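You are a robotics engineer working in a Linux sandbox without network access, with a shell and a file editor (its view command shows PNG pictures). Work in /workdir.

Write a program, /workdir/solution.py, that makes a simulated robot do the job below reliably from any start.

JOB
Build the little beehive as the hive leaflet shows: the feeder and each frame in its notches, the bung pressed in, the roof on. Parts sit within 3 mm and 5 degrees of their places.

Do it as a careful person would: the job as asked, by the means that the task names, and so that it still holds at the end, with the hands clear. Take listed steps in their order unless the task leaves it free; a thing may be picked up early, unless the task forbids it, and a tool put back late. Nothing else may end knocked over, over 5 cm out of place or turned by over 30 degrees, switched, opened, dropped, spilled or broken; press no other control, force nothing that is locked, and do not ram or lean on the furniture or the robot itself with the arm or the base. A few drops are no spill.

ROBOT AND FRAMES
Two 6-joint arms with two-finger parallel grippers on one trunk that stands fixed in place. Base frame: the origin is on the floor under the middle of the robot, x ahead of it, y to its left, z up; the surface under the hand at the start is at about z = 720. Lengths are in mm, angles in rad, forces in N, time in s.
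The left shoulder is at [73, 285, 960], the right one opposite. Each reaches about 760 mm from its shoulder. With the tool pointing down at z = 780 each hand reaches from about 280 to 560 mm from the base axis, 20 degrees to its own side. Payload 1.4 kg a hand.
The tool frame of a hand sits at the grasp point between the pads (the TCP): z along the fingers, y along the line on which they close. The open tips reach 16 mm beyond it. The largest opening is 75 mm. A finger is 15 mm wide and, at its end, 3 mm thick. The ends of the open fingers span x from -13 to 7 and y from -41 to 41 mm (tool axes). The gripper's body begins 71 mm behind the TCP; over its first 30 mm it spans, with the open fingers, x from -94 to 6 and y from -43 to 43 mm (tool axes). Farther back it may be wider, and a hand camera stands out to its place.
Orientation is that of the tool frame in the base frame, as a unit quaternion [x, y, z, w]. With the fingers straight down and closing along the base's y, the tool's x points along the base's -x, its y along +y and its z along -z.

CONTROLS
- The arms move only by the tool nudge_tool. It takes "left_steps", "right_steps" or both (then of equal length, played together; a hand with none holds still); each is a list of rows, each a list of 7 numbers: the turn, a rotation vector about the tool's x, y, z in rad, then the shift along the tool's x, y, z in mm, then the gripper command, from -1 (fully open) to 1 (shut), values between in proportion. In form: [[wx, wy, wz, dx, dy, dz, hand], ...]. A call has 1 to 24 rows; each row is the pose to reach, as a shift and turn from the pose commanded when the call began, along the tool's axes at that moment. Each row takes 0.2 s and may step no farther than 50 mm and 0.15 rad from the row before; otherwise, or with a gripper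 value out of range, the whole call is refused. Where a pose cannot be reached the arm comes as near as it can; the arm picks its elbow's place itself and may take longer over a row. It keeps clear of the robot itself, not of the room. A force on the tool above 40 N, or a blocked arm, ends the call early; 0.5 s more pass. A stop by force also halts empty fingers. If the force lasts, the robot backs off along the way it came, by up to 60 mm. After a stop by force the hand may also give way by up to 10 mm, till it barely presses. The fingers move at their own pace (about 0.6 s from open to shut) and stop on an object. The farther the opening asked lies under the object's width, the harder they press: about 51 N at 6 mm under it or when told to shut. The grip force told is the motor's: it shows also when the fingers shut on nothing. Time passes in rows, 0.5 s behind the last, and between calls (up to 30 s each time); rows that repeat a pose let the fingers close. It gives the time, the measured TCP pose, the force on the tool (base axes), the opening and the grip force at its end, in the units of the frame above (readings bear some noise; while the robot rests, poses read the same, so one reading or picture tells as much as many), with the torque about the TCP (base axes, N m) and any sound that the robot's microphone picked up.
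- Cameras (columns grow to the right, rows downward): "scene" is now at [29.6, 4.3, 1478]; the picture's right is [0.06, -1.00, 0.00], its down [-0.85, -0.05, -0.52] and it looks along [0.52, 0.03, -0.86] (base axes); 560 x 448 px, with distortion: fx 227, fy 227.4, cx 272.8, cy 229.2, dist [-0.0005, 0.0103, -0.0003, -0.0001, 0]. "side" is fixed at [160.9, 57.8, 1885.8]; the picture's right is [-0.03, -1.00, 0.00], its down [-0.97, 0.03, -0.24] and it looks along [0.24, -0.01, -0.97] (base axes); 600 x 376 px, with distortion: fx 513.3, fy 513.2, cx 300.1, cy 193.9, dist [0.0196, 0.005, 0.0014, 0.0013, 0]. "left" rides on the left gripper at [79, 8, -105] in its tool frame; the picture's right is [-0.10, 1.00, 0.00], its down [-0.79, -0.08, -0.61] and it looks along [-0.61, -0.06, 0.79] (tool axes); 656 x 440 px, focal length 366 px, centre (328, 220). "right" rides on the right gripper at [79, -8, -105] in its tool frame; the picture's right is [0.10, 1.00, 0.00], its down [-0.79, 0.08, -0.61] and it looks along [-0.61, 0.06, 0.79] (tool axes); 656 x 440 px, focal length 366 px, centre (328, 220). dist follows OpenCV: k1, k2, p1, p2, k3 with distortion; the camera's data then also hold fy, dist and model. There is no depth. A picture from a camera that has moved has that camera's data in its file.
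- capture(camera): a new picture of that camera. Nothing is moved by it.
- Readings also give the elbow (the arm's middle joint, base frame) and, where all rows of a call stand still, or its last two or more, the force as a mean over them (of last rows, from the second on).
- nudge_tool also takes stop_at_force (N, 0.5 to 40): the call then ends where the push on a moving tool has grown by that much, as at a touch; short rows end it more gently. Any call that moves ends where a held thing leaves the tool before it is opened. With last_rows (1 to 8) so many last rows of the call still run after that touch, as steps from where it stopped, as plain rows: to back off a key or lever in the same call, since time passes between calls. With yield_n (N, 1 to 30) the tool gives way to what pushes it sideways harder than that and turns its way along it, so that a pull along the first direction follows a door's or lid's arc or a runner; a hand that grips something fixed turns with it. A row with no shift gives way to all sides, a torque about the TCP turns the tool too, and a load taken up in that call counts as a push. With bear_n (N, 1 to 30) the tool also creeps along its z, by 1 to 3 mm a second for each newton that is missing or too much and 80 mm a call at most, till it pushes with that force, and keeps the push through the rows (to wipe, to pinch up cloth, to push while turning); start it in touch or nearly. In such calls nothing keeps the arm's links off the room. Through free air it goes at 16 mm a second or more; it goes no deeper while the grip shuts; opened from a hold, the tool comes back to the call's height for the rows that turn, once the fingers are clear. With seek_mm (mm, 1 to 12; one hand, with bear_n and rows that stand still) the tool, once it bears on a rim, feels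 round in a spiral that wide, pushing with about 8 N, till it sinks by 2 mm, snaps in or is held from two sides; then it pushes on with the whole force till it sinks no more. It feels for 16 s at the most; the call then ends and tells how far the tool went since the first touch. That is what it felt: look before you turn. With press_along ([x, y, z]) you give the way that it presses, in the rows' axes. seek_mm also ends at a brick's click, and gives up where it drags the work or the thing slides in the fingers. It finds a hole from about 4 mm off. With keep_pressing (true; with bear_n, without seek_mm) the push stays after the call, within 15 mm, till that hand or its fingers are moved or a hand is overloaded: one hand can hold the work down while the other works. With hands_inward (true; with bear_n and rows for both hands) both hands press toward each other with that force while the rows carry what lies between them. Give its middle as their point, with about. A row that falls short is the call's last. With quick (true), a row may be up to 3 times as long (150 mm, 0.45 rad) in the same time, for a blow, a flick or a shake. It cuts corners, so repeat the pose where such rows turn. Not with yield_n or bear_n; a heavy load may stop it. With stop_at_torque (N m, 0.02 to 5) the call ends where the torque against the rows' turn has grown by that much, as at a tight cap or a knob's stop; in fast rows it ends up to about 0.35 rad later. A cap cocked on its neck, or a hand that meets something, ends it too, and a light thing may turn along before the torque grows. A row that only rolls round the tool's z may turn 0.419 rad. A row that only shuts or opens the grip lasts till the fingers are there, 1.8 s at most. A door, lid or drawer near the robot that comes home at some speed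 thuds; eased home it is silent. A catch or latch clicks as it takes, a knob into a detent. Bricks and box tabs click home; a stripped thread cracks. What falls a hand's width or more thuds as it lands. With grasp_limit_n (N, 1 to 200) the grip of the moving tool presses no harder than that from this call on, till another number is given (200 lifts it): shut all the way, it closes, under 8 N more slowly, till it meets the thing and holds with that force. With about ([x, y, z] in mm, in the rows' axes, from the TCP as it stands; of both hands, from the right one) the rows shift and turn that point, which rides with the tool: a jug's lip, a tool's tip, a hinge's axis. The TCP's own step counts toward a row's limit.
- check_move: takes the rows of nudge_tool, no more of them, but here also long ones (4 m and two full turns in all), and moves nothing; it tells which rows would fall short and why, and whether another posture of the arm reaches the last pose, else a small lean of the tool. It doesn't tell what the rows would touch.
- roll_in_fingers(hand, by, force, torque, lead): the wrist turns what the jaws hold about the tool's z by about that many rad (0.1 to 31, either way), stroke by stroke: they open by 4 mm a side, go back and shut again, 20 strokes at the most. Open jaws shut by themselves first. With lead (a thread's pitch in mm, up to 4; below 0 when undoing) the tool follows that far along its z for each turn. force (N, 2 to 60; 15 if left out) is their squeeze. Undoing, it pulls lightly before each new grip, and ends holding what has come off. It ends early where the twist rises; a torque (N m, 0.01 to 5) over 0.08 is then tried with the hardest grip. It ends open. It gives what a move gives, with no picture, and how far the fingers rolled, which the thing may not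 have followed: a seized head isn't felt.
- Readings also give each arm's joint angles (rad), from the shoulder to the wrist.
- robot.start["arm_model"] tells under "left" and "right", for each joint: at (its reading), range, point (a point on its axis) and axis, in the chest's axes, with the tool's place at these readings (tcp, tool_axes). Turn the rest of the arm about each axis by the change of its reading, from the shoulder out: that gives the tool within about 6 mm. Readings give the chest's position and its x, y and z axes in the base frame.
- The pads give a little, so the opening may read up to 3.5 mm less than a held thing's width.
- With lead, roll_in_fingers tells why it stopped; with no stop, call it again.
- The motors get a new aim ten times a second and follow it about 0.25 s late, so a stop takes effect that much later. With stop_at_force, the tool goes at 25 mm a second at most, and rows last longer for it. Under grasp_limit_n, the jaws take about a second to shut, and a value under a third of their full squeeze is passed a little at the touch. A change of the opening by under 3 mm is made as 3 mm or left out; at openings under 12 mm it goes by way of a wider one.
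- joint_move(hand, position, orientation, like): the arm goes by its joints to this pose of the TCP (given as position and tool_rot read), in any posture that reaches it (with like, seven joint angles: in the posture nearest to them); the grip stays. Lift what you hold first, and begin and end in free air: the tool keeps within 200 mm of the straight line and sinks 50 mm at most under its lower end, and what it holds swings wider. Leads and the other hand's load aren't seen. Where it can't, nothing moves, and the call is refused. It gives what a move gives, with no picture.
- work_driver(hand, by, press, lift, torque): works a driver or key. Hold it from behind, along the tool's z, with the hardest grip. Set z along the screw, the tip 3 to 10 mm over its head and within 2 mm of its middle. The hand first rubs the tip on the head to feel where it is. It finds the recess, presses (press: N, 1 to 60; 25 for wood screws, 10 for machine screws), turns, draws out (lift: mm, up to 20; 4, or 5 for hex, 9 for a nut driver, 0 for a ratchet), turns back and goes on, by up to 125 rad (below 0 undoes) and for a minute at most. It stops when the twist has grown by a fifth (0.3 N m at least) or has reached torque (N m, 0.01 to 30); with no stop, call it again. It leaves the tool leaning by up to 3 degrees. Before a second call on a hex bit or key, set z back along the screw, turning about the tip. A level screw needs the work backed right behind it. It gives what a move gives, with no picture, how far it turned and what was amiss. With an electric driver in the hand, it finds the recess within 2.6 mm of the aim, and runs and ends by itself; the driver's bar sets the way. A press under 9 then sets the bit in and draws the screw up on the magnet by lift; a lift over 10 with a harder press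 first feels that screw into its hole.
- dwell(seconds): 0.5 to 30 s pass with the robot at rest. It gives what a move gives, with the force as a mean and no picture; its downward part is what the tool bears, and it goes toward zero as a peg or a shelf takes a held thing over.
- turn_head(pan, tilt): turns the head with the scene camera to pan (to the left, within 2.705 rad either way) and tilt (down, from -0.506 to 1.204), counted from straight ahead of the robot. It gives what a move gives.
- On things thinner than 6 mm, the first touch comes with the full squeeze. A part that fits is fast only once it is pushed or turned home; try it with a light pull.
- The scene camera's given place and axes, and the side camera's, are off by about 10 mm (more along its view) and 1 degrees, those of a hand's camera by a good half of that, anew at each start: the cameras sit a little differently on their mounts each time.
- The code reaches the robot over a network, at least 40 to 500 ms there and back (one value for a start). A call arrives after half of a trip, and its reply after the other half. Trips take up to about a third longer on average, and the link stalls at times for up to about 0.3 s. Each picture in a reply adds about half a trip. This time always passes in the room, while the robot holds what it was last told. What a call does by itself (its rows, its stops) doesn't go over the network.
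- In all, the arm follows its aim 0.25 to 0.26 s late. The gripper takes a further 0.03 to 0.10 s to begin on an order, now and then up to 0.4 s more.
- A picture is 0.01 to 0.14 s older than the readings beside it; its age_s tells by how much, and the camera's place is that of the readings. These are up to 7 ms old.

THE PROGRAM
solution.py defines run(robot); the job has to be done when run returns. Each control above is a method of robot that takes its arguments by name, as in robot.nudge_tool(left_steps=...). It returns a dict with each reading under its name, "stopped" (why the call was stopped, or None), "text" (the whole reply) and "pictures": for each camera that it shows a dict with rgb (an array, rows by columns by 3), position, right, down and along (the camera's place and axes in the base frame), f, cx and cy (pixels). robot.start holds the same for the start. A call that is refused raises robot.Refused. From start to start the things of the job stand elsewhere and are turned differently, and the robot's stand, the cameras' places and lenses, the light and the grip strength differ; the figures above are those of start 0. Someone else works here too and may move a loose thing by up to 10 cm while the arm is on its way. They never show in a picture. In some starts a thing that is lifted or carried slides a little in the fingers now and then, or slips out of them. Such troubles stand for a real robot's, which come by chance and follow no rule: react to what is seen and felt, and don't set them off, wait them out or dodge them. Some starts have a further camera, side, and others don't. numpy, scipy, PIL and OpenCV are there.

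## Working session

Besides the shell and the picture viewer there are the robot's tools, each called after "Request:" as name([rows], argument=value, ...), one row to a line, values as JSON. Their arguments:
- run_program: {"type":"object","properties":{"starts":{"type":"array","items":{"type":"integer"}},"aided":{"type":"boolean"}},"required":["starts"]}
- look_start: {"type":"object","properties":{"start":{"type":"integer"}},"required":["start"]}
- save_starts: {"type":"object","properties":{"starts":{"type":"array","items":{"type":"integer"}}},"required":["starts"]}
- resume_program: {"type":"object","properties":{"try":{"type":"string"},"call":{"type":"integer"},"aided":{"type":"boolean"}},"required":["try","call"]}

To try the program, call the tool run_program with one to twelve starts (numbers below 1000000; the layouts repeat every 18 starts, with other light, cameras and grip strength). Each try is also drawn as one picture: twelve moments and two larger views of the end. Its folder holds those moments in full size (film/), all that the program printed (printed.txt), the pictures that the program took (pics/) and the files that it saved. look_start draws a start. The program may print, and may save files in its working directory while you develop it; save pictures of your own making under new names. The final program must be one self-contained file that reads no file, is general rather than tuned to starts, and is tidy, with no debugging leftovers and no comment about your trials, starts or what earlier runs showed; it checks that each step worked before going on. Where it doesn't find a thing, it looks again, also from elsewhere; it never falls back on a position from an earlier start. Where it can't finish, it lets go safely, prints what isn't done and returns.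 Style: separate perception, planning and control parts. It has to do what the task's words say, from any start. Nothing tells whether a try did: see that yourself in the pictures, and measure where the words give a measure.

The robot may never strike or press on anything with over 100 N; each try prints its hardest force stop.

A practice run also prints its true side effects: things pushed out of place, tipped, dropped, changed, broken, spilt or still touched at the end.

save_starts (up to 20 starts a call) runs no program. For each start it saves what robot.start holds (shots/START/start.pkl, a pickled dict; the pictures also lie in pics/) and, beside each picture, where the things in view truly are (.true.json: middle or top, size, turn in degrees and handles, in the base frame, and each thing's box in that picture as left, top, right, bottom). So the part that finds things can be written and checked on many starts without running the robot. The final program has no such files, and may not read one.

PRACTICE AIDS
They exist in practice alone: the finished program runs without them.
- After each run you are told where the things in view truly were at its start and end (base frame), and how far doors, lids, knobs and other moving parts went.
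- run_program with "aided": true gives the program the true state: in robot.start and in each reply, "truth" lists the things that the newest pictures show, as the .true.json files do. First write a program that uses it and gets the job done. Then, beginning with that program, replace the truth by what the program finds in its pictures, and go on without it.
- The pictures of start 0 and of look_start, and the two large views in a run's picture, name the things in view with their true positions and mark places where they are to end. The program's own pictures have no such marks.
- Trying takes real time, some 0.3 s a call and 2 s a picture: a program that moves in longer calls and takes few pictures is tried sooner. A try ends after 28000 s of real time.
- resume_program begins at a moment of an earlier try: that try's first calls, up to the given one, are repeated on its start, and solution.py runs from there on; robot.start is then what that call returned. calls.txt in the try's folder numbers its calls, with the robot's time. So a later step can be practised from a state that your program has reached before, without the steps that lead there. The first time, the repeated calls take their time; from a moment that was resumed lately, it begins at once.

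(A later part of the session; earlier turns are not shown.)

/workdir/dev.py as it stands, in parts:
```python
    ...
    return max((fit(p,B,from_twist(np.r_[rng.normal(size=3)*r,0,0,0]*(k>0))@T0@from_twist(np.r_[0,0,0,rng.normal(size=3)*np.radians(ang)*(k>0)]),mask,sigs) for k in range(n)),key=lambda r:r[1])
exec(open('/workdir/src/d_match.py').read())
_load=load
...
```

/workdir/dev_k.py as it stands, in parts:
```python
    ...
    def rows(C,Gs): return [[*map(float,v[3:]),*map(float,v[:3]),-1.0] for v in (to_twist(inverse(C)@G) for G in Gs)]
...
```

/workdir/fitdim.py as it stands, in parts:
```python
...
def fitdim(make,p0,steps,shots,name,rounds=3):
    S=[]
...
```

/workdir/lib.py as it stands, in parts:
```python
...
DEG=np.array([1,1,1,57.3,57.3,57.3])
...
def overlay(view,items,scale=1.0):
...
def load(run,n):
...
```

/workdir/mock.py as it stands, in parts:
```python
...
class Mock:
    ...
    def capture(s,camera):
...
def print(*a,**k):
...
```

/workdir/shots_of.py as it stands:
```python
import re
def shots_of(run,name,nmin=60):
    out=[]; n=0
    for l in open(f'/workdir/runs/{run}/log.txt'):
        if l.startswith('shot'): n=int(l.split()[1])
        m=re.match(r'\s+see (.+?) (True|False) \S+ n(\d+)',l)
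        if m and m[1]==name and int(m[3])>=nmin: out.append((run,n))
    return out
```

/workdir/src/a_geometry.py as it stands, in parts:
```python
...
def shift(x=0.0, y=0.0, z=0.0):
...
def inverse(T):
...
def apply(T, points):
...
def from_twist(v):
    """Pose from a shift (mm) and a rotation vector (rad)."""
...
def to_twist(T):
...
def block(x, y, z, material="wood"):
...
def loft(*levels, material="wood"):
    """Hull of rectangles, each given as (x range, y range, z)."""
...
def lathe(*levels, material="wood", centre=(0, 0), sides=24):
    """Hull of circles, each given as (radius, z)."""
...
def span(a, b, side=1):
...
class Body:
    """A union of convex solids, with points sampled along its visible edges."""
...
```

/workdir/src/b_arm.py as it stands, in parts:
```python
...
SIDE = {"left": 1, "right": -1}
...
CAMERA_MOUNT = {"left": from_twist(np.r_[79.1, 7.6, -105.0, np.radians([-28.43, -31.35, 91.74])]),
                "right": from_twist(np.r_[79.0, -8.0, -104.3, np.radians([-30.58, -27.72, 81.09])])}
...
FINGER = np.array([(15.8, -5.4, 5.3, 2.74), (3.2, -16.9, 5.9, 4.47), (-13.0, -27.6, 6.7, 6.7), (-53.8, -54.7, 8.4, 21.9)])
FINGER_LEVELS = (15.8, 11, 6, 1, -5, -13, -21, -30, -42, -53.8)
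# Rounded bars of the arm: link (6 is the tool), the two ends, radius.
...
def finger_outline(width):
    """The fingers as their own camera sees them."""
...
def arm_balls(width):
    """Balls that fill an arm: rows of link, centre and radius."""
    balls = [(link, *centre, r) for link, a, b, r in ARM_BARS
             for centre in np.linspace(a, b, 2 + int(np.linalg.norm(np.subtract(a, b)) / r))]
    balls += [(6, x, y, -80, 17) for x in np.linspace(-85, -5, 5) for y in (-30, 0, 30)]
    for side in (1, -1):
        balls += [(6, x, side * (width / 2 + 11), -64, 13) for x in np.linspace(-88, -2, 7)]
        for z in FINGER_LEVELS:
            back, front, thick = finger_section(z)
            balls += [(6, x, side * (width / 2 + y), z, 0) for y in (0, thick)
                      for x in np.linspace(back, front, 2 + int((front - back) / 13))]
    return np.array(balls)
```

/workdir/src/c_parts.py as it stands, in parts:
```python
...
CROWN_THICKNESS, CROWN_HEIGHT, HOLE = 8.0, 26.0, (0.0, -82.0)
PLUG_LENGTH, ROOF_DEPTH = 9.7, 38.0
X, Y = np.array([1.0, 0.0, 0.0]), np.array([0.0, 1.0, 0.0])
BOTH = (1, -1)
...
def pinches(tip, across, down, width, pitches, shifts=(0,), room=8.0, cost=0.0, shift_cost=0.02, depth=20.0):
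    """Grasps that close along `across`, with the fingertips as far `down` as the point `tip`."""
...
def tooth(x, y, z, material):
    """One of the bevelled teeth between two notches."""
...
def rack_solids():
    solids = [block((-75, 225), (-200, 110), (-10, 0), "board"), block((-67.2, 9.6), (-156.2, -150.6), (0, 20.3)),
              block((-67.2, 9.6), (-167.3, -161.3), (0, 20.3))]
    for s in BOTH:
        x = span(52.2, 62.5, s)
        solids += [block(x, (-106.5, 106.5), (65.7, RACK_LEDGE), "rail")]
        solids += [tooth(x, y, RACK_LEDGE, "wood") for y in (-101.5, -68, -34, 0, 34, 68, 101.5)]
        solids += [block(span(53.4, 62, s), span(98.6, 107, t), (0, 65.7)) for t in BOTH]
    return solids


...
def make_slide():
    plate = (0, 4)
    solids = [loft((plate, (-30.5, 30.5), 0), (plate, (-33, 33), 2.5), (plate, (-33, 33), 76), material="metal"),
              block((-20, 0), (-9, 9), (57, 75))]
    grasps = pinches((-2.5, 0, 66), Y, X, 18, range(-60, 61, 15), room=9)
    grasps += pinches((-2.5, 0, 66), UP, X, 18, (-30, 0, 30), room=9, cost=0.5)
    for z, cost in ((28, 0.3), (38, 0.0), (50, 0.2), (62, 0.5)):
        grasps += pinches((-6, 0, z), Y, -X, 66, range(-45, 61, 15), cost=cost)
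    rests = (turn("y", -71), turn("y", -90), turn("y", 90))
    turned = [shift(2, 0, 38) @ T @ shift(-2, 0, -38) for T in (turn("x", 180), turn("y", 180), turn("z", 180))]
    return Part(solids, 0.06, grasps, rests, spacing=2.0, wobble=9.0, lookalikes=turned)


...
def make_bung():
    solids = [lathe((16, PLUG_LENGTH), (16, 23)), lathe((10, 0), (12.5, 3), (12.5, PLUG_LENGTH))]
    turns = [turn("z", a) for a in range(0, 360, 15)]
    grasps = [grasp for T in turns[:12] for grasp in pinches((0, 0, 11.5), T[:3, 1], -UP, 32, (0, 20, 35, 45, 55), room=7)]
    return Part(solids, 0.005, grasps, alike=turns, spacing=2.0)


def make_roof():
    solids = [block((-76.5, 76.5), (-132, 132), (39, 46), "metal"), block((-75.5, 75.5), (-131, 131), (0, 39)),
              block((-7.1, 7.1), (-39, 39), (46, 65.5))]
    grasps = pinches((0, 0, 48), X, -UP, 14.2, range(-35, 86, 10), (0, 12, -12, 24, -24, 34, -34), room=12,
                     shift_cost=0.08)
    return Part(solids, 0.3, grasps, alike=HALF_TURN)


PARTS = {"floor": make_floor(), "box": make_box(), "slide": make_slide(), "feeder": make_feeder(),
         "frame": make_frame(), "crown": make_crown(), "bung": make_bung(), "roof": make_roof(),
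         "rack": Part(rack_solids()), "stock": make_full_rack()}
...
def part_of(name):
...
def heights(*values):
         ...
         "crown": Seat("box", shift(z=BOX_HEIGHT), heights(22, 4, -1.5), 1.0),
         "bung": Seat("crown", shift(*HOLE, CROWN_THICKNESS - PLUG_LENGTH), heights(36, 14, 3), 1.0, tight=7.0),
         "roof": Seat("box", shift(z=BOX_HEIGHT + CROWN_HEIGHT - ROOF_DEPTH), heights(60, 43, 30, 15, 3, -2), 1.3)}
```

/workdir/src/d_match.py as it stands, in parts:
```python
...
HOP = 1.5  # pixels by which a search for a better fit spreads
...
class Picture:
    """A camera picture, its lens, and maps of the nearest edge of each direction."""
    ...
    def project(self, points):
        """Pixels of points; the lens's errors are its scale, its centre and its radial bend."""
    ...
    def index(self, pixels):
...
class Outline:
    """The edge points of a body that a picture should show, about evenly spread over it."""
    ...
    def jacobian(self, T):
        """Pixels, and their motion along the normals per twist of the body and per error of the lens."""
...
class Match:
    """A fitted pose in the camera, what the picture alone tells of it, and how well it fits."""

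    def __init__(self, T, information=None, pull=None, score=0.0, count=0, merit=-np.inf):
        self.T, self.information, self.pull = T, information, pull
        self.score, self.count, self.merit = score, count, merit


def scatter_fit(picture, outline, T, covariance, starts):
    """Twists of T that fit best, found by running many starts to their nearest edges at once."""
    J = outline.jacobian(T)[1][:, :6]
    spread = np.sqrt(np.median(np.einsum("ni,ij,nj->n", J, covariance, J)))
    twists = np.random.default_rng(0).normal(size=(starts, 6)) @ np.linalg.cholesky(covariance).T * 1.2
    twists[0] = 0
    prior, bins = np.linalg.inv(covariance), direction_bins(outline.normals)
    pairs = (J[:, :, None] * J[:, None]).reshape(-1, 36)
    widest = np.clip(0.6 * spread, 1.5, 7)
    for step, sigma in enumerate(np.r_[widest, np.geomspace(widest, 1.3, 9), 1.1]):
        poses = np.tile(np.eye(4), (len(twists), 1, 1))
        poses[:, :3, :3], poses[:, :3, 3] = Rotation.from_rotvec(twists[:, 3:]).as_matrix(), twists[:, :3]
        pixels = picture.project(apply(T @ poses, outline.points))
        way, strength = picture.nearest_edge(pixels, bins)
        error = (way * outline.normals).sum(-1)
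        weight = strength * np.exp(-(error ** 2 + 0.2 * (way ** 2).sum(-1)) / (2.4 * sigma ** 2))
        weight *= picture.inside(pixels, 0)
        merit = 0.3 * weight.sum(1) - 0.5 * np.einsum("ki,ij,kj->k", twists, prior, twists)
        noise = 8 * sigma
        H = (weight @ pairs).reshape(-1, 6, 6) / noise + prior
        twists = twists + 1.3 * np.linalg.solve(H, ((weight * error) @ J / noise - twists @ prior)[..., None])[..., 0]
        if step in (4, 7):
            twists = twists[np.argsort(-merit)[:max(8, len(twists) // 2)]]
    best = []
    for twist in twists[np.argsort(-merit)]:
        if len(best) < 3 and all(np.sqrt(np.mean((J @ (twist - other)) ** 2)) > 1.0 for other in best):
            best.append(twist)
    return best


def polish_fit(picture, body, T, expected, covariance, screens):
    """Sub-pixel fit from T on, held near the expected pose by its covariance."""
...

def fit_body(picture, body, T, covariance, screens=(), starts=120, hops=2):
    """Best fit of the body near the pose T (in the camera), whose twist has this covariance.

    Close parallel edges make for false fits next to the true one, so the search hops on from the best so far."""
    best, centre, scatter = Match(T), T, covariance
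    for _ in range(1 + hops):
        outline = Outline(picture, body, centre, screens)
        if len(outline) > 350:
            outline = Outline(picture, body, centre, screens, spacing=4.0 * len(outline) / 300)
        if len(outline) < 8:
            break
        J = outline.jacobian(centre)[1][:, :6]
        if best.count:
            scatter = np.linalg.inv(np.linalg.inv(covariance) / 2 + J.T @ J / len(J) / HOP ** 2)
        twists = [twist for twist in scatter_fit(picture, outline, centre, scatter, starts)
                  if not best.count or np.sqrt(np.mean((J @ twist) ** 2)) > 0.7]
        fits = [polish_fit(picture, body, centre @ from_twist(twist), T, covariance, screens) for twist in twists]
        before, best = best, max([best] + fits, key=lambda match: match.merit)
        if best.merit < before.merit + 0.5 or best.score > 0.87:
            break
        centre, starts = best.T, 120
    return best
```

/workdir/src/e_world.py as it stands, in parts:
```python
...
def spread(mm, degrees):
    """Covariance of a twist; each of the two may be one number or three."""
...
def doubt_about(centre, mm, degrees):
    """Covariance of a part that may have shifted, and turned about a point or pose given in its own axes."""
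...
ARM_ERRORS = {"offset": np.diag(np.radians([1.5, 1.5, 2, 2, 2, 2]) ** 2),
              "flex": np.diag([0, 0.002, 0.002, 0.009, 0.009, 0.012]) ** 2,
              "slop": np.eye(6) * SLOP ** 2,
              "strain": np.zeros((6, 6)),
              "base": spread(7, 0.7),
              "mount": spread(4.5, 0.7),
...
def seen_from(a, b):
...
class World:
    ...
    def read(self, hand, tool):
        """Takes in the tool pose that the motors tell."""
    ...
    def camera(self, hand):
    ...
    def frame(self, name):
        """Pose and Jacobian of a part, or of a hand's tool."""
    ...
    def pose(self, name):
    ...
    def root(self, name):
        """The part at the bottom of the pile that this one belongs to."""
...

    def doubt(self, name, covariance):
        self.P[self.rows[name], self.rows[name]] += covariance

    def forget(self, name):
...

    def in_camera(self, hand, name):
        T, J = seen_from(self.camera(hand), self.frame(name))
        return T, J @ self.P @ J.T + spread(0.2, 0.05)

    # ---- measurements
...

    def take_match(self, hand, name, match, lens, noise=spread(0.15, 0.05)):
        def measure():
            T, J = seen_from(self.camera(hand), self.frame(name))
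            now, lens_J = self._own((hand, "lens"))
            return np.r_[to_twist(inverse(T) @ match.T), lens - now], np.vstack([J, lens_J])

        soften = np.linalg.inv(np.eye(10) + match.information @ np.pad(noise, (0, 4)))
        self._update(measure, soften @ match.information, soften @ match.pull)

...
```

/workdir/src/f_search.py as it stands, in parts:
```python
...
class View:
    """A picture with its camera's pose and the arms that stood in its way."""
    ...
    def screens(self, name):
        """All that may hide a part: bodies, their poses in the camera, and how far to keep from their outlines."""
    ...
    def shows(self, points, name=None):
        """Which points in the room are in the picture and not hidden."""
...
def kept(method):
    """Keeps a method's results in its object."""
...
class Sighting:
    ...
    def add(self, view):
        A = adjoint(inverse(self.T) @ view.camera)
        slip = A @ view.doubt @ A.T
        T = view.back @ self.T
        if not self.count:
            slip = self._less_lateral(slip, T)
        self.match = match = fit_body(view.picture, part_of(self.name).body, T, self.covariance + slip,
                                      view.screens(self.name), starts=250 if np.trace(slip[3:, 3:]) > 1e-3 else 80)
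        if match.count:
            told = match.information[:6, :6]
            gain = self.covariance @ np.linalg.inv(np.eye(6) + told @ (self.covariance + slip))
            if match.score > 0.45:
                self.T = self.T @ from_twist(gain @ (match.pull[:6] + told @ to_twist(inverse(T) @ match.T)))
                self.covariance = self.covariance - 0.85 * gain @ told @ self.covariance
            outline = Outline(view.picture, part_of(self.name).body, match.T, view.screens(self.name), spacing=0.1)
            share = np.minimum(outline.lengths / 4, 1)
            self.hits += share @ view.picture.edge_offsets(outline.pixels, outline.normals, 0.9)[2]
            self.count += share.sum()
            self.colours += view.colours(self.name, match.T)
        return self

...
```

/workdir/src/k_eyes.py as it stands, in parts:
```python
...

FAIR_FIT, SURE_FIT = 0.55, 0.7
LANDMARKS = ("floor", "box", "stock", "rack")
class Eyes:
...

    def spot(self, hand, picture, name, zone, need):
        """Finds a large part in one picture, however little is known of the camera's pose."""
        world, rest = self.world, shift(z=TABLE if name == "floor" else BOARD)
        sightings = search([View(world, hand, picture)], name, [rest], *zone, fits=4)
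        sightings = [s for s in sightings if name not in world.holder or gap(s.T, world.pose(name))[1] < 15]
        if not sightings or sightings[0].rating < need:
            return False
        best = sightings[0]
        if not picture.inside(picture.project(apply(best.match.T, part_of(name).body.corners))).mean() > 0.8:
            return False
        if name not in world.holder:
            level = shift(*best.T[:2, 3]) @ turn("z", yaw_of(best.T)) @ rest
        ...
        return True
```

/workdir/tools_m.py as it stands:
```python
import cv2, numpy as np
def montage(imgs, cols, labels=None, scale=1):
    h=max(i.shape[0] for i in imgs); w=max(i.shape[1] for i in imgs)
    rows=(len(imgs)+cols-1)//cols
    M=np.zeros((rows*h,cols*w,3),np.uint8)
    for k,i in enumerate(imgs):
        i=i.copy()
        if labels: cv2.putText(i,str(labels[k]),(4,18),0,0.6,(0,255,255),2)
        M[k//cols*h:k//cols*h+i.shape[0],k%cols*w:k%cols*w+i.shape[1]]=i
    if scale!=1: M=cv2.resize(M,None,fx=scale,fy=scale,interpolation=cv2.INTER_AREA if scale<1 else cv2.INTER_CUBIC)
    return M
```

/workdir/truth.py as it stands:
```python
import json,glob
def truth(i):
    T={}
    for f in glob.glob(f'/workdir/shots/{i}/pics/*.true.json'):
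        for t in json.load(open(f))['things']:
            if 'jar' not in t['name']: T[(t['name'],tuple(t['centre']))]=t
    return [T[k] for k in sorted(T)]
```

```bash
cd /workdir; export OMP_NUM_THREADS=1 OPENBLAS_NUM_THREADS=1; cat > t5.py <<'E'
from fitdim import *
from shots_of import shots_of
def make(q):
    g=type('G',(),q)
    solids = [block((g.x0,g.x1), (g.y0,g.y1), (-10, 0), "board"), block((g.hx0, g.hx1), (g.ha-g.ht, g.ha), (0, g.hz)), block((g.hx0, g.hx1), (g.hb, g.hb+g.ht), (0, g.hz))]
    for s in BOTH:
        x = span(g.r0, g.r1, s)
        solids += [block(x, (-g.rl, g.rl), (g.rz, RACK_LEDGE), "rail")]
        solids += [tooth(x, y, RACK_LEDGE, "wood") for y in (-g.te, -68, -34, 0, 34, 68, g.te)]
        solids += [block(span(g.p0, g.p1, s), span(g.q0, g.q1, t), (0, g.rz)) for t in BOTH]
    return Body(solids)
p0=dict(x0=-68,x1=226,y0=-197,y1=107,hx0=-67.2,hx1=9.6,ha=-150.6,hb=-167.3,ht=5.8,hz=20.3,r0=52.2,r1=62.5,rl=106.5,rz=65.7,te=101.5,p0=53.4,p1=62,q0=98.6,q1=107)
st={k:1.5 if k[0] in 'xy' else .6 for k in p0}
S=[('017_start%d'%i,2) for i in (3,7,9,11,16)]+[('017_start11',15),('017_start11',18)]+shots_of('017_start9','rack',250)[:5]+shots_of('017_start3','rack',250)[1:4]+shots_of('017_start7','rack',250)[1:4]
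S=list(dict.fromkeys(S)); print(S)
fitdim(make,p0,st,S,'rack')
E
python t5.py
```

```text
[('017_start3', 2), ('017_start7', 2), ('017_start9', 2), ('017_start11', 2), ('017_start16', 2), ('017_start11', 15), ('017_start11', 18), ('017_start9', 35), ('017_start7', 25)]
[0.79 0.76 0.73 0.76 0.67 0.65 0.68 0.74 0.68]
[0.81 0.78 0.74 0.78 0.68 0.65 0.67 0.74 0.7 ]
0.727 {'x0': -68, 'x1': 227.5, 'y0': -197, 'y1': 107, 'hx0': -66.0, 'hx1': 9.0, 'ha': -150.6, 'hb': -167.9, 'ht': 5.8, 'hz': 20.9, 'r0': 52.2, 'r1': 62.5, 'rl': 106.5, 'rz': 65.7, 'te': 101.5, 'p0': 53.4, 'p1': 62, 'q0': 98.6, 'q1': 107}
[0.81 0.78 0.75 0.79 0.69 0.68 0.74 0.74 0.74]
0.747 {'x0': -68, 'x1': 226.75, 'y0': -197.75, 'y1': 106.25, 'hx0': -66.0, 'hx1': 8.7, 'ha': -150.9, 'hb': -167.9, 'ht': 5.8, 'hz': 21.2, 'r0': 52.2, 'r1': 62.5, 'rl': 106.5, 'rz': 65.7, 'te': 101.5, 'p0': 53.4, 'p1': 62, 'q0': 98.6, 'q1': 106.7}
[0.81 0.78 0.75 0.79 0.69 0.68 0.73 0.74 0.71]
0.743 {'x0': -68, 'x1': 226.75, 'y0': -197.75, 'y1': 106.25, 'hx0': -66.0, 'hx1': 8.7, 'ha': -150.9, 'hb': -167.9, 'ht': 5.8, 'hz': 21.2, 'r0': 52.2, 'r1': 62.5, 'rl': 106.5, 'rz': 65.7, 'te': 101.5, 'p0': 53.4, 'p1': 62, 'q0': 98.6, 'q1': 106.7}
```

```bash
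cd /workdir; export OMP_NUM_THREADS=1 OPENBLAS_NUM_THREADS=1; python - <<'E'
p='src/c_parts.py'; s=open(p).read()
s=s.replace('''block((-75, 225), (-200, 110), (-10, 0), "board"), block((-67.2, 9.6), (-156.2, -150.6), (0, 20.3)),
              block((-67.2, 9.6), (-167.3, -161.3), (0, 20.3))]''','''block((-68, 227), (-197.5, 106.5), (-10, 0), "board"), block((-66, 9), (-156.7, -150.9), (0, 21)),
              block((-66, 9), (-167.9, -162.1), (0, 21))]''')
open(p,'w').write(s)
E
cat > t6.py <<'E'
from lib import *
I=[]
b=PARTS['slide'].body
for n in (35,36,37,43):
    w,h,p=load('017_start0',n); v=View(w,h,p); T,C=w.in_camera(h,'slide')
    if n in(37,43): T=T@shift(0,0,25)
    m=fit_body(p,b,T,C+doubt_about(b.middle,12 if n>36 else 1,8 if n>36 else 1),v.screens('slide'),starts=1500); print(n,m.score,m.count,to_twist(inverse(w.in_camera(h,'slide')[0])@m.T)*DEG)
    im=overlay(v,[('slide',m.T)],3.0); u=p.project(apply(m.T,b.middle[None]))[0]*3; u=(np.array(im.shape[1::-1])-u).astype(int)
    I.append(np.pad(im,((400,400),(400,400),(0,0)))[u[1]+100:u[1]+700,u[0]:u[0]+800])
    if n==37:
        g=np.array([[(0,y,z) for y in np.arange(40,-40,-.1)] for z in np.arange(80,-5,-.1)]); U=p.project(apply(m.T,g.reshape(-1,3))).reshape(*g.shape[:2],2).astype(np.float32)
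        flat=cv2.remap(p.rgb[...,::-1].copy(),U,None,cv2.INTER_CUBIC); G=flat.mean(2)
        row=G[800-90]; dark=row<(np.median(G[500])+row.min())/2; print('y',(40-.1*np.flatnonzero(np.diff(dark.astype(int)))).round(1))
        col=G[:,400]; dark=col<(np.median(G[500])+col[600:790].min())/2; print('z',(80-.1*np.flatnonzero(np.diff(dark.astype(int)))).round(1))
cv2.imwrite('v/a.png',np.vstack([np.hstack(I[:2]),np.hstack(I[2:])]))
E
python t6.py
```

```text
35 0.7722585414353036 150 [-1.09 -0.23 -0.95 -0.26 -0.62  0.73]
36 0.7020409250220135 151 [-0.25 -0.19 -0.52 -0.06  0.03  0.15]
37 0.7981400264357135 165 [  7.4  -11.35  23.88   2.85 -13.38  -2.24]
y [ 21.   16.6  13.4   9.    5.7   1.3  -2.   -6.2  -9.5 -13.9 -17.1 -21.4 -33.8 -34.1 -36.6]
z [77.5 58.7 44.4 16.  14.5 11.  10.   9.5  7.9  7.5  7.1  6.1 -4.5]
43 0.6992365848906458 227 [ -9.09 -17.09  26.11   1.69   6.19   3.21]
```

View /workdir/v/a.png

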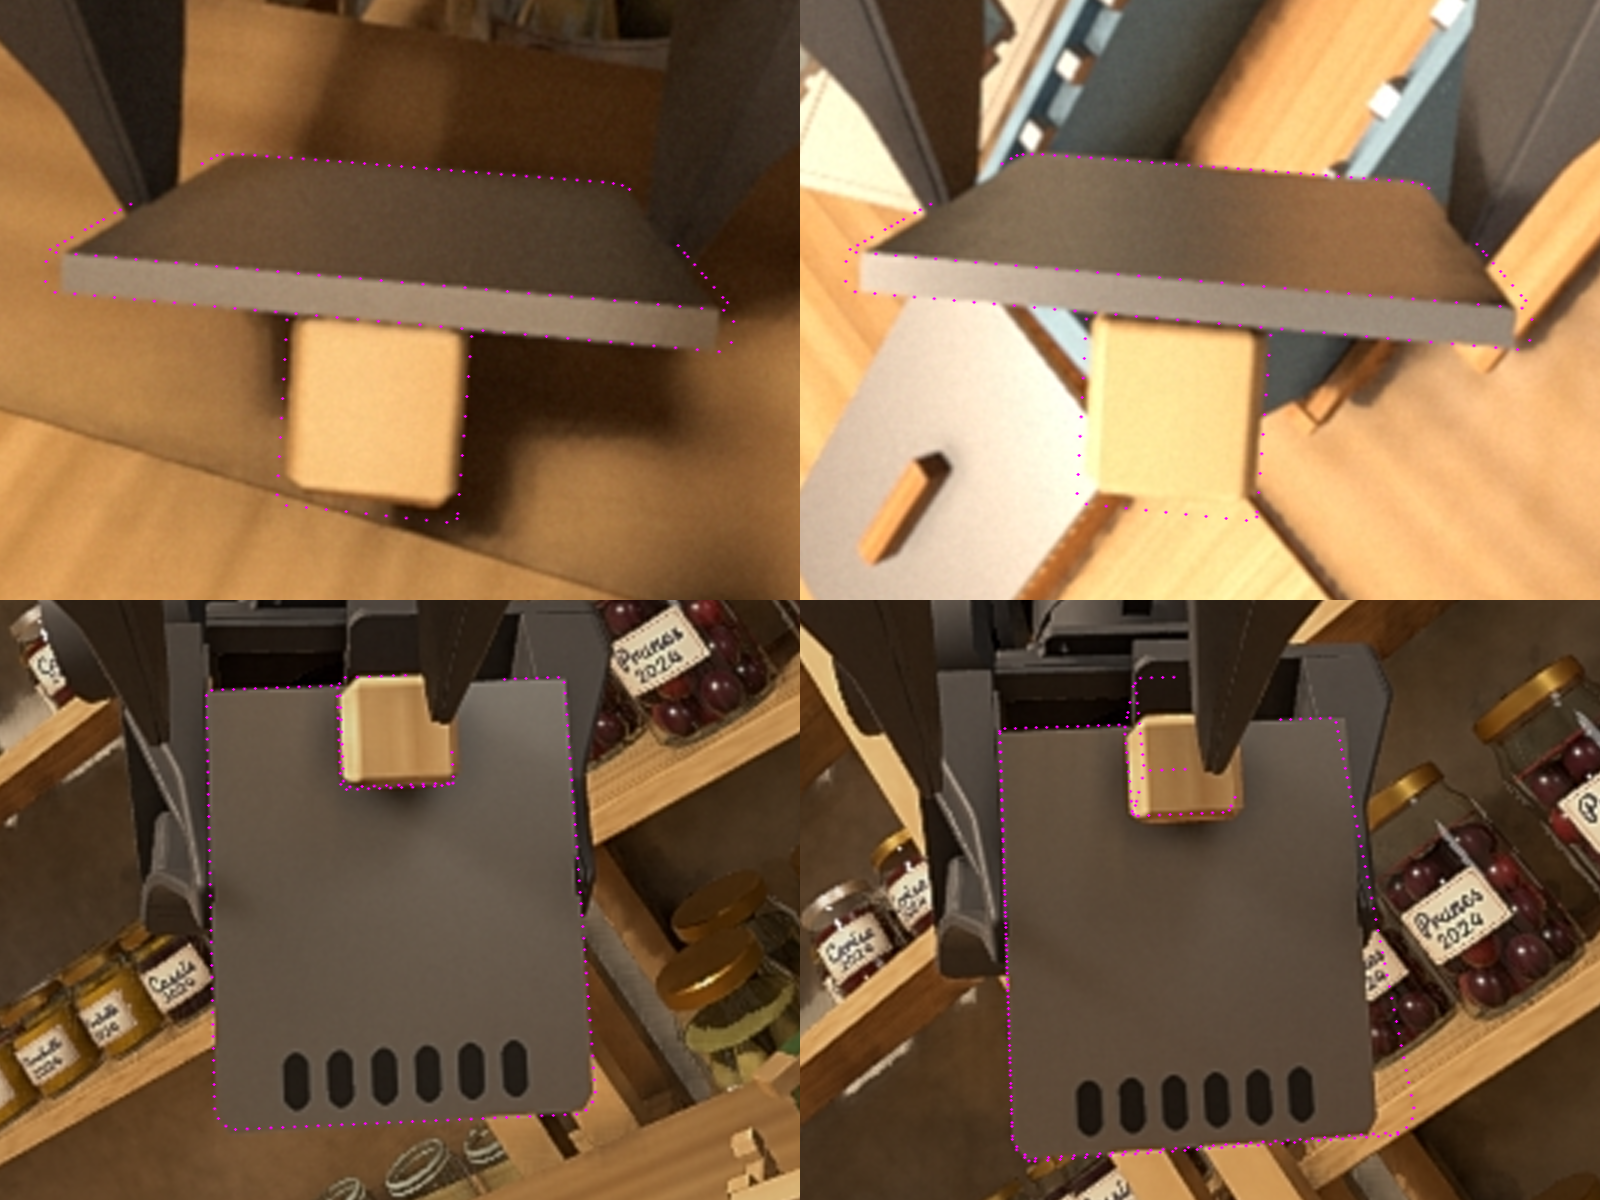

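```bash
cd /workdir; export OMP_NUM_THREADS=1 OPENBLAS_NUM_THREADS=1; cat > t5.py <<'E'
from lib import *
def make(q):
    g=type('G',(),q); plate=(0,g.t)
    solids = [loft((plate, (-g.w+g.c, g.w-g.c), 0), (plate, (-g.w, g.w), g.c), (plate, (-g.w, g.w), g.h), material="metal"),
              block((-g.kd, 0), (-g.kw, g.kw), (g.k0, g.k1))]
    slots=[((0,y+s*g.sw,g.s0),(0,y+s*g.sw,g.s1),-X,-X) for y in (np.arange(6)-2.5)*g.sp for s in BOTH]
    return Body(solids,2.0,slots)
p0=dict(w=33,h=76,t=4,c=2.5,kd=19,kw=8.6,k0=57,k1=75,sw=2.15,s0=5,s1=12,sp=7.6)
st=dict(h=.6,t=.3,c=.6,kd=.6,kw=.3,k0=.6,k1=.6,sw=.15,sp=.1)
b=make(p0); S=[]
for run,n in [('017_start0',k) for k in (34,35,36,37,39,43)]+[('017_start11',k) for k in (15,18)]:
    w,h,p=load(run,n); v=View(w,h,p); T,C=w.in_camera(h,'slide'); sc=v.screens('slide')
    if n>36: T=T@from_twist(np.r_[7,-11,24,np.radians([3,-13,-2])]); sc=v.arms[:1]
    m=max((fit_body(p,b,T,C+doubt_about(b.middle,k,k*.7),sc,starts=1500,hops=4) for k in (3,6,10)),key=lambda m:m.score); print(n,m.score,m.count,to_twist(inverse(w.in_camera(h,'slide')[0])@m.T)*DEG)
    S.append([p,m.T,doubt_about(b.middle,2,2),sc,v])
def ev(q,upd=False):
    b=make(q); ms=[polish_fit(p,b,T,T,C,sc) for p,T,C,sc,_ in S]
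    if upd:
        for s,m in zip(S,ms): s[1]=m.T
        print(np.array([m.score for m in ms]))
    return np.mean([m.score for m in ms])
q=dict(p0); best=ev(q,True)
for r in range(4):
    for k,s_ in st.items():
        for d in (1,-1):
            while True:
                t={**q,k:q[k]+d*s_/(1+r//2)}; e=ev(t)
                if e>best+2e-4: q,best=t,e
                else: break
    best=ev(q,True); print(round(best,3),{k:round(v,2) for k,v in q.items()},flush=True)
PARTS['slide'].body=make(q); I=[]
for p,T,C,sc,v in [S[k] for k in (0,2,3,5)]:
    im=overlay(v,[('slide',T)],3.0); u=p.project(apply(T,b.middle[None]))[0]*3; u=(np.array(im.shape[1::-1])-u).astype(int)
    I.append(np.pad(im,((400,400),(400,400),(0,0)))[u[1]+130:u[1]+700,u[0]:u[0]+800])
cv2.imwrite('v/a.png',np.vstack([np.hstack(I[:2]),np.hstack(I[2:])]))
E
python t5.py
```

```text
34 0.9027250139389283 150 [-16.    18.48   0.42  -0.84  -0.12   0.43]
35 0.8284896129944863 151 [-1.73 -0.81 -5.73 -0.96 -1.08  0.95]
36 0.7740569923774818 151 [-0.4  -0.53 -1.44  0.86 -0.04 -0.08]
37 0.840125771317429 215 [  6.95 -11.68  23.82   2.33 -13.53   1.24]
39 0.8425766140290413 240 [ 12.5  -15.02  26.5    2.06 -14.02   2.69]
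43 0.840874202281636 210 [ 11.99 -15.97  26.06   2.05 -13.6    0.81]
15 0.8994833202506217 155 [ 2.96  5.6   1.62  0.84 -0.1  -0.53]
18 0.9097603651542101 156 [-0.19 -0.06  0.44  0.14  0.25 -0.02]
[0.9  0.82 0.78 0.84 0.84 0.84 0.89 0.91]
[0.9  0.82 0.77 0.84 0.84 0.83 0.9  0.91]
0.852 {'w': 33, 'h': 76, 't': 4, 'c': 2.5, 'kd': 19, 'kw': 8.6, 'k0': 57, 'k1': 75, 'sw': 2.15, 's0': 5, 's1': 12, 'sp': 7.6}
[0.9  0.82 0.77 0.84 0.84 0.84 0.9  0.91]
0.853 {'w': 33, 'h': 76, 't': 4, 'c': 2.5, 'kd': 19, 'kw': 8.6, 'k0': 57, 'k1': 75, 'sw': 2.15, 's0': 5, 's1': 12, 'sp': 7.6}
[0.91 0.85 0.77 0.86 0.87 0.86 0.9  0.91]
0.865 {'w': 33, 'h': 75.7, 't': 4.15, 'c': 2.2, 'kd': 19, 'kw': 8.6, 'k0': 57.3, 'k1': 75.3, 'sw': 2.07, 's0': 5, 's1': 12, 'sp': 7.6}
[0.91 0.84 0.76 0.86 0.87 0.85 0.9  0.91]
0.861 {'w': 33, 'h': 75.7, 't': 4.15, 'c': 2.2, 'kd': 19, 'kw': 8.6, 'k0': 57.3, 'k1': 75.3, 'sw': 2.07, 's0': 5, 's1': 12, 'sp': 7.6}
```

View /workdir/v/a.png

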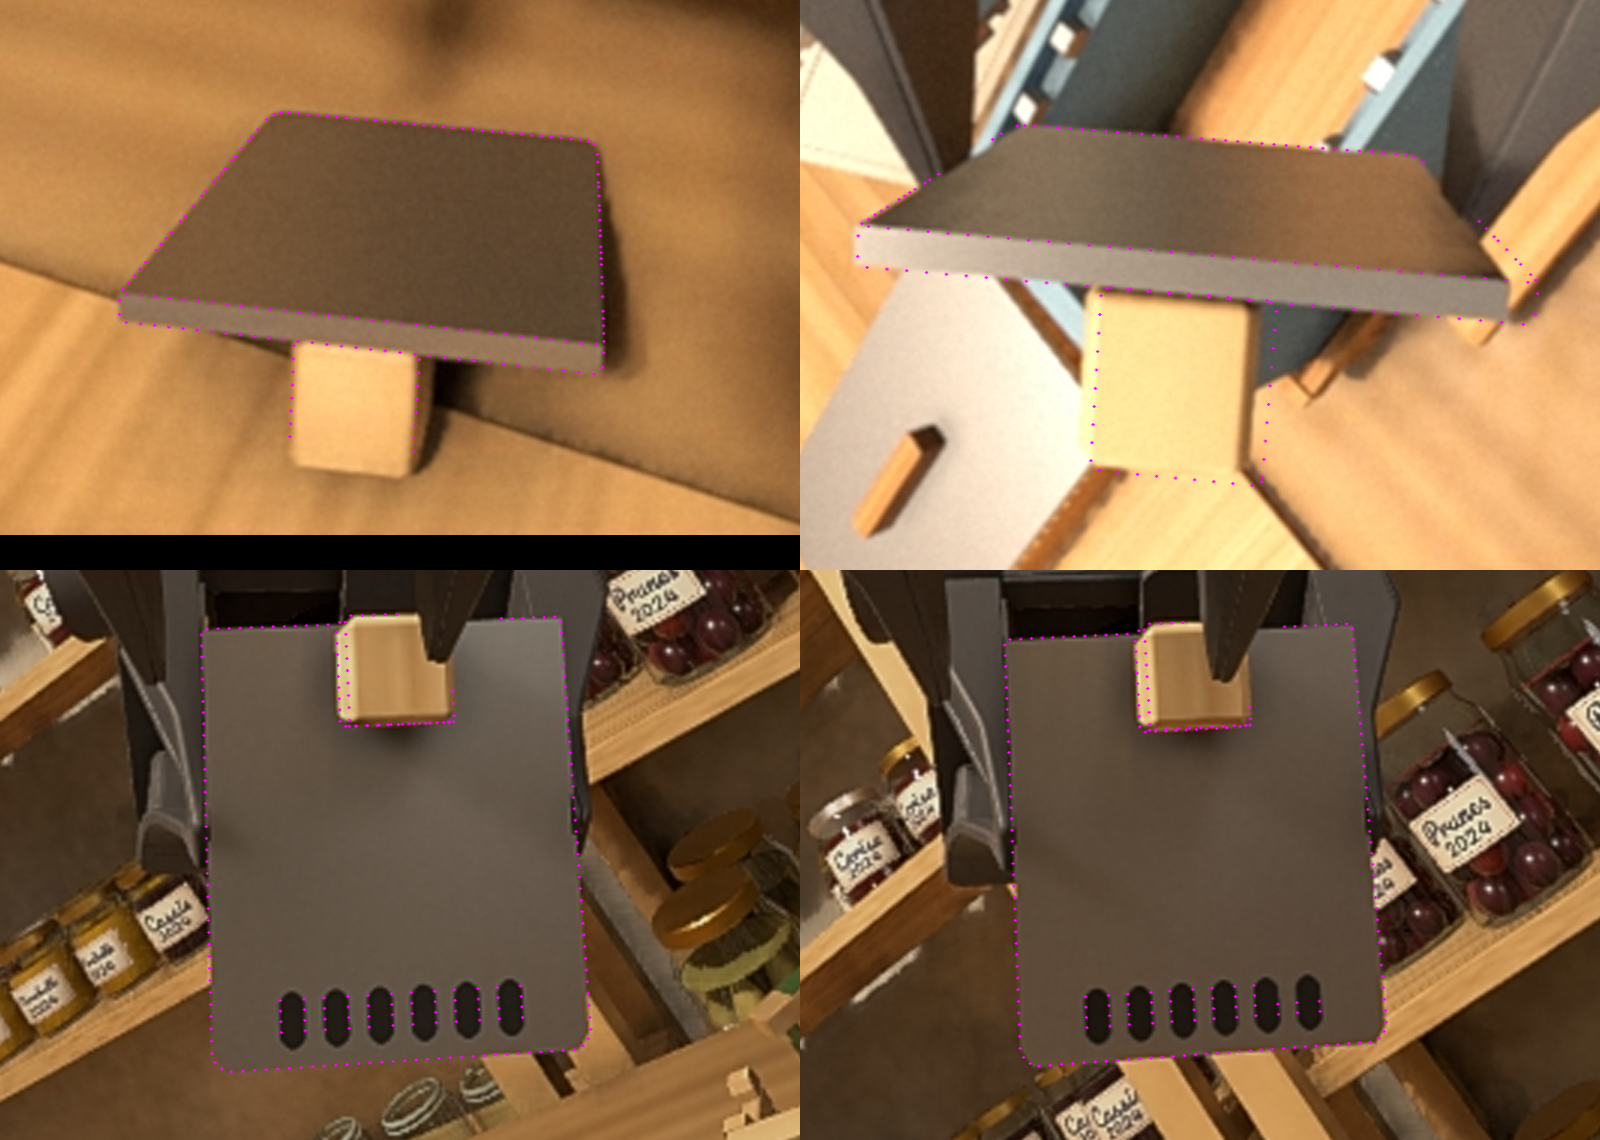

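```bash
cd /workdir; export OMP_NUM_THREADS=1 OPENBLAS_NUM_THREADS=1; cp -r src v/src_bak_1; python - <<'E'
def edit(p,*pairs):
    s=open(p).read()
    for a,b in pairs:
        assert s.count(a)==1,(p,a,s.count(a)); s=s.replace(a,b)
    open(p,'w').write(s)
def tail(p,mark,new):
    s=open(p).read(); open(p,'w').write(s[:s.index(mark)]+new)
edit('src/c_parts.py',
("PLUG_LENGTH, ROOF_DEPTH = 9.7, 38.0","PLUG_LENGTH, ROOF_DEPTH = 7.0, 36.0"),
('''    plate = (0, 4)
    solids = [loft((plate, (-30.5, 30.5), 0), (plate, (-33, 33), 2.5), (plate, (-33, 33), 76), material="metal"),
              block((-20, 0), (-9, 9), (57, 75))]
''','''    plate = (0, 4.1)
    solids = [loft((plate, (-30.8, 30.8), 0), (plate, (-33, 33), 2.2), (plate, (-33, 33), 75.7), material="metal"),
              block((-19, 0), (-8.6, 8.6), (57.3, 75.3))]
    slots = [((0, y + 2.1 * s, 5), (0, y + 2.1 * s, 12), -X, -X) for y in 7.6 * (np.arange(6) - 2.5) for s in BOTH]
'''),
("spacing=2.0, wobble=9.0, lookalikes=turned)","spacing=2.0, lines=slots, wobble=9.0, lookalikes=turned)"),
('''    solids = [lathe((16, PLUG_LENGTH), (16, 23)), lathe((10, 0), (12.5, 3), (12.5, PLUG_LENGTH))]''',
 '''    solids = [lathe((16.2, PLUG_LENGTH), (16.2, 22), (14.7, 23.5)), lathe((10.3, 0), (11.8, 1.5), (11.8, PLUG_LENGTH))]'''),
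("pinches((0, 0, 11.5), T[:3, 1], -UP, 32,","pinches((0, 0, 10.5), T[:3, 1], -UP, 31.5,"),
('''    solids = [block((-76.5, 76.5), (-132, 132), (39, 46), "metal"), block((-75.5, 75.5), (-131, 131), (0, 39)),
              block((-7.1, 7.1), (-39, 39), (46, 65.5))]
    grasps = pinches((0, 0, 48), X, -UP, 14.2,''','''    solids = [block((-76.7, 76.7), (-132.5, 132.5), (36.8, 46), "metal"), block((-75.2, 75.2), (-131, 131), (0, 36.8)),
              block((-7.6, 7.6), (-38.5, 38.5), (46, 66.5))]
    grasps = pinches((0, 0, 48), X, -UP, 15.6,'''),
("heights(36, 14, 3), 1.0, tight=7.0)","heights(34, 11, 1.5), 1.0, tight=3.5)"),
("heights(60, 43, 30, 15, 3, -2)","heights(58, 41, 28, 14, 3, -2)"))
edit('src/b_arm.py',
("FINGER_LEVELS = (15.8, 11, 6, 1, -5, -13, -21, -30, -42, -53.8)","FINGER_LEVELS = (15.8, 11, 6, 1, -5, -13, -21, -29, -37, -45, -53.8)"),
('''            balls += [(6, x, side * (width / 2 + y), z, 0) for y in (0, thick)
                      for x in np.linspace(back, front, 2 + int((front - back) / 13))]''',
'''            balls += [(6, x, side * (width / 2 + y), z, 0) for y in np.linspace(0, thick, 2 + int(thick / 8))
                      for x in np.linspace(back, front, 2 + int((front - back) / 9)) if y in (0, thick) or x in (back, front)]'''))
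edit('src/d_match.py',
('''    """A fitted pose in the camera, what the picture alone tells of it, and how well it fits."""
''','''    """A fitted pose in the camera, what the picture alone tells of it, how well it fits, and (as a covariance)
    how far off other poses lie that fit about as well."""
'''),
('''        self.score, self.count, self.merit = score, count, merit
''','''        self.score, self.count, self.merit = score, count, merit
        self.rivalry = np.zeros((6, 6))
'''),
('def scatter_fit(picture, outline, T, covariance, starts):','def scatter_fit(picture, outline, T, covariance):'),
('''    spread = np.sqrt(np.median(np.einsum("ni,ij,nj->n", J, covariance, J)))
    twists = np.random.default_rng(0).normal(size=(starts, 6)) @ np.linalg.cholesky(covariance).T * 1.2
''','''    root = np.linalg.cholesky(covariance)
    spreads = np.linalg.svd(J @ root, compute_uv=False) / np.sqrt(len(J))
    starts = int(np.clip(40 * np.prod(np.maximum(spreads / 3, 1)), 60, 800))
    twists = np.random.default_rng(0).normal(size=(starts, 6)) @ root.T * 1.2
'''),
("widest = np.clip(0.6 * spread, 1.5, 7)","widest = np.clip(0.6 * np.linalg.norm(spreads), 1.5, 8)"),
("if step in (4, 7):","if step in (3, 5, 7):"))
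tail('src/d_match.py','def fit_body','''def fit_body(picture, body, T, covariance, screens=()):
    """Best fit of the body near the pose T (in the camera), whose twist has this covariance.

    Close parallel edges make for false fits next to the true one, so the search hops on from the best so far."""
    fits, best, scatter = [], Match(T), covariance
    for _ in range(3):
        outline = Outline(picture, body, best.T, screens)
        if len(outline) > 300:
            outline = Outline(picture, body, best.T, screens, spacing=4.0 * len(outline) / 260)
        if len(outline) < 8:
            break
        J = outline.jacobian(best.T)[1][:, :6]
        if fits:
            scatter = np.linalg.inv(np.linalg.inv(covariance) / 2 + J.T @ J / len(J) / HOP ** 2)
        fits += [polish_fit(picture, body, best.T @ from_twist(twist), T, covariance, screens)
                 for twist in scatter_fit(picture, outline, best.T, scatter)
                 if not fits or np.sqrt(np.mean((J @ twist) ** 2)) > 0.7]
        before, best = best, max(fits, key=lambda match: match.merit)
        if not best.count or best.merit < before.merit + 0.5 or best.score > 0.87:
            break
    if best.count:
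        odds = np.exp([(match.merit - best.merit) / (1.5 + 0.006 * best.count) for match in fits])
        twists = np.array([to_twist(inverse(best.T) @ match.T) for match in fits])
        best.rivalry = twists.T @ (twists * odds[:, None]) / odds.sum()
    return best
''')
edit('src/e_world.py',
('''    def doubt(self, name, covariance):
        self.P[self.rows[name], self.rows[name]] += covariance
''','''    def doubt(self, key, covariance):
        self.P[self.rows[key], self.rows[key]] += covariance
'''),
('''    def in_camera(self, hand, name):
        T, J = seen_from(self.camera(hand), self.frame(name))
        return T, J @ self.P @ J.T + spread(0.2, 0.05)
''','''    def in_camera(self, hand, name, doubts=()):
        """Pose of a part in a camera, and its covariance with some further doubts (keys with covariances)."""
        T, J = seen_from(self.camera(hand), self.frame(name))
        more = sum(J[:, self.rows[key]] @ covariance @ J[:, self.rows[key]].T for key, covariance in doubts)
        return T, J @ self.P @ J.T + more + spread(0.2, 0.05)
'''),
('''    def take_match(self, hand, name, match, lens, noise=spread(0.15, 0.05)):
''','''    def take_match(self, hand, name, match, lens):
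        """Learns from a fit in a picture; the worse it fits, the less it is trusted."""
'''),
('''        soften = np.linalg.inv(np.eye(10) + match.information @ np.pad(noise, (0, 4)))
''','''        noise = np.pad(spread(0.15, 0.05) + match.rivalry, (0, 4))
        soften = np.linalg.inv(np.eye(10) * np.exp(12 * max(0.85 - match.score, 0)) + match.information @ noise)
'''))
edit('src/f_search.py',
('''self.covariance + slip,
                                      view.screens(self.name), starts=250 if np.trace(slip[3:, 3:]) > 1e-3 else 80)''','''self.covariance + slip, view.screens(self.name))'''))
s=open('src/k_eyes.py').read()
a,b=s.index('FAIR_FIT, SURE_FIT'),s.index('    def spot')
s=s[:a]+'''FAIR_FIT, GOOD_FIT, SURE_FIT = 0.55, 0.7, 0.78
LANDMARKS = ("floor", "box", "roof", "stock", "rack")


def arm_doubt(hand):
    """The doubt that what was learnt of an arm is wrong."""
    return [((hand, key), 0.3 * ARM_ERRORS[key]) for key in ("offset", "base")]


class Eyes:
    def __init__(self, robot, world):
        self.robot, self.world = robot, world

    def shoot(self, hand):
        picture = Picture(self.robot.capture(camera=hand)["pictures"][hand])
        self.world.read(hand, picture.told_pose @ inverse(CAMERA_MOUNT[hand]))
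        picture.lens = self.world.value[hand, "lens"].copy()
        return picture

    def see_fingers(self, hand, picture):
        """Learns how the camera sits on its hand."""
        match = fit_body(picture, finger_outline(round(self.world.width[hand], 1)), *self.world.in_camera(hand, hand))
        if match.score > 0.65:
            self.world.take_match(hand, hand, match, picture.lens)

    def see(self, hand, picture, name, need=FAIR_FIT, doubts=()):
        """Fits a part where it is believed to be; tells if it is there, or None where too little of it shows.

        While it fits poorly, ever greater doubts are tried; one that brings a clearly better fit is kept."""
        world, body = self.world, part_of(name).body
        screens = View(world, hand, picture).screens(name)
        best, needed = fit_body(picture, body, *world.in_camera(hand, name), screens), ()
        if best.count < 20:
            return None
        for doubt in doubts:
            if best.score < SURE_FIT:
                match = fit_body(picture, body, *world.in_camera(hand, name, doubt), screens)
                if match.count > 0.6 * best.count and match.score - 6 / match.count > max(best.score, need) + 0.04:
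                    best, needed = match, doubt
        if best.score > need:
            for key, covariance in needed:
                world.doubt(key, covariance)
            world.take_match(hand, name, best, picture.lens)
        return bool(best.score > need)

    def see_held(self, hand, picture, name):
        """Fits a held part, which may have slid between the pads or swung about them."""
        grip = inverse(self.world.value[name])
        little, *more = ([(name, doubt_about(grip, (mm, 0.2 * mm, mm), (0.15 * degrees, degrees, 0.15 * degrees)))]
                         for mm, degrees in ((1, 1.5), (4, 6), (10, 20)))
        self.world.doubt(*little[0])
        if self.world.holder[name] != hand:
            more.insert(1, more[0] + arm_doubt(hand))
        return self.see(hand, picture, name, 0.5, more)

    def see_base(self, hand, picture, name):
        """Fits a part of the hive; the crown lies loose on the box, and the floor on the table."""
        loose = name if name == "crown" else "floor"
        self.world.doubt(loose, spread((0.3, 0.3, 0), (0, 0, 0.1)))
        return self.see(hand, picture, name, FAIR_FIT, [[(loose, spread((4, 4, 0), (0, 0, 1.5)))] + arm_doubt(hand)])

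    def see_landmark(self, hand, picture, but=()):
        """Pins the camera's pose down by the large resting part that shows best."""
        view, world = View(self.world, hand, picture), self.world
        sizes = {name: len(Outline(picture, part_of(name).body, view.back @ world.pose(name), view.screens(name)))
                 for name in LANDMARKS if name in world.holder and name not in but and world.holder[name] not in SIDE}
        for name in sorted(sizes, key=sizes.get, reverse=True)[:2]:
            if sizes[name] > 80 and self.see(hand, picture, name, 0.62, [arm_doubt(hand)] * (sizes[name] > 200)):
                break

'''+s[b:]
open('src/k_eyes.py','w').write(s)
E
python - <<'E'
from lib import *
print(len(arm_balls(75)))
E
cat > t1.py <<'E'
from lib import *
class R: pass
for run,n,names in [('017_start0',33,['floor','box']),('017_start0',8,['floor','box']),('017_start0',34,['slide']),('017_start0',35,['H']),('017_start0',36,['H']),('017_start0',37,['H'])]:
    w,h,p=load(run,n); e=Eyes(None,w)
    for name in names:
        nm='slide' if name=='H' else name; T0=w.in_camera(h,nm)[0]; t=time.time()
        r=e.see_held(h,p,nm) if name=='H' else e.see_base(h,p,name) if name=='floor' else e.see(h,p,name,doubts=[arm_doubt(h)])
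        T,C=w.in_camera(h,nm); print(n,name,r,to_twist(inverse(T0)@T)*DEG,np.sqrt(np.diag(C))*DEG,'%.1f'%(time.time()-t))
E
python t1.py
```

```text
338
33 floor True [-0.06 -0.15 -0.03 -0.   -0.   -0.03] [0.78 0.55 0.96 0.09 0.15 0.13] 0.8
33 box True [ 0.71  0.18 -2.34  0.39  1.36 -0.45] [1.07 0.82 1.19 0.18 0.44 0.23] 0.5
8 floor True [14.34 11.23 -4.35  0.18  0.34 -1.09] [2.16 1.65 2.1  0.36 0.52 0.45] 0.8
8 box True [10.16  4.91 -0.09  0.09  0.68 -0.88] [1.46 1.55 1.77 0.19 0.45 0.32] 0.4
34 slide True [-14.02  11.85   4.67  -0.75   0.11   0.43] [1.49 3.03 2.16 0.68 0.68 0.48] 0.4
35 H True [-1.15 -0.46 -0.55 -0.23 -0.57  0.76] [0.54 0.65 0.5  0.46 0.23 0.24] 0.4
36 H True [-0.15  0.01 -0.3   0.09 -0.11 -0.  ] [0.57 0.56 0.6  0.38 0.28 0.22] 0.6
37 H True [  7.32 -11.67  23.76   2.42 -14.09  -2.06] [0.63 0.35 0.36 0.18 0.85 0.55] 0.6
```

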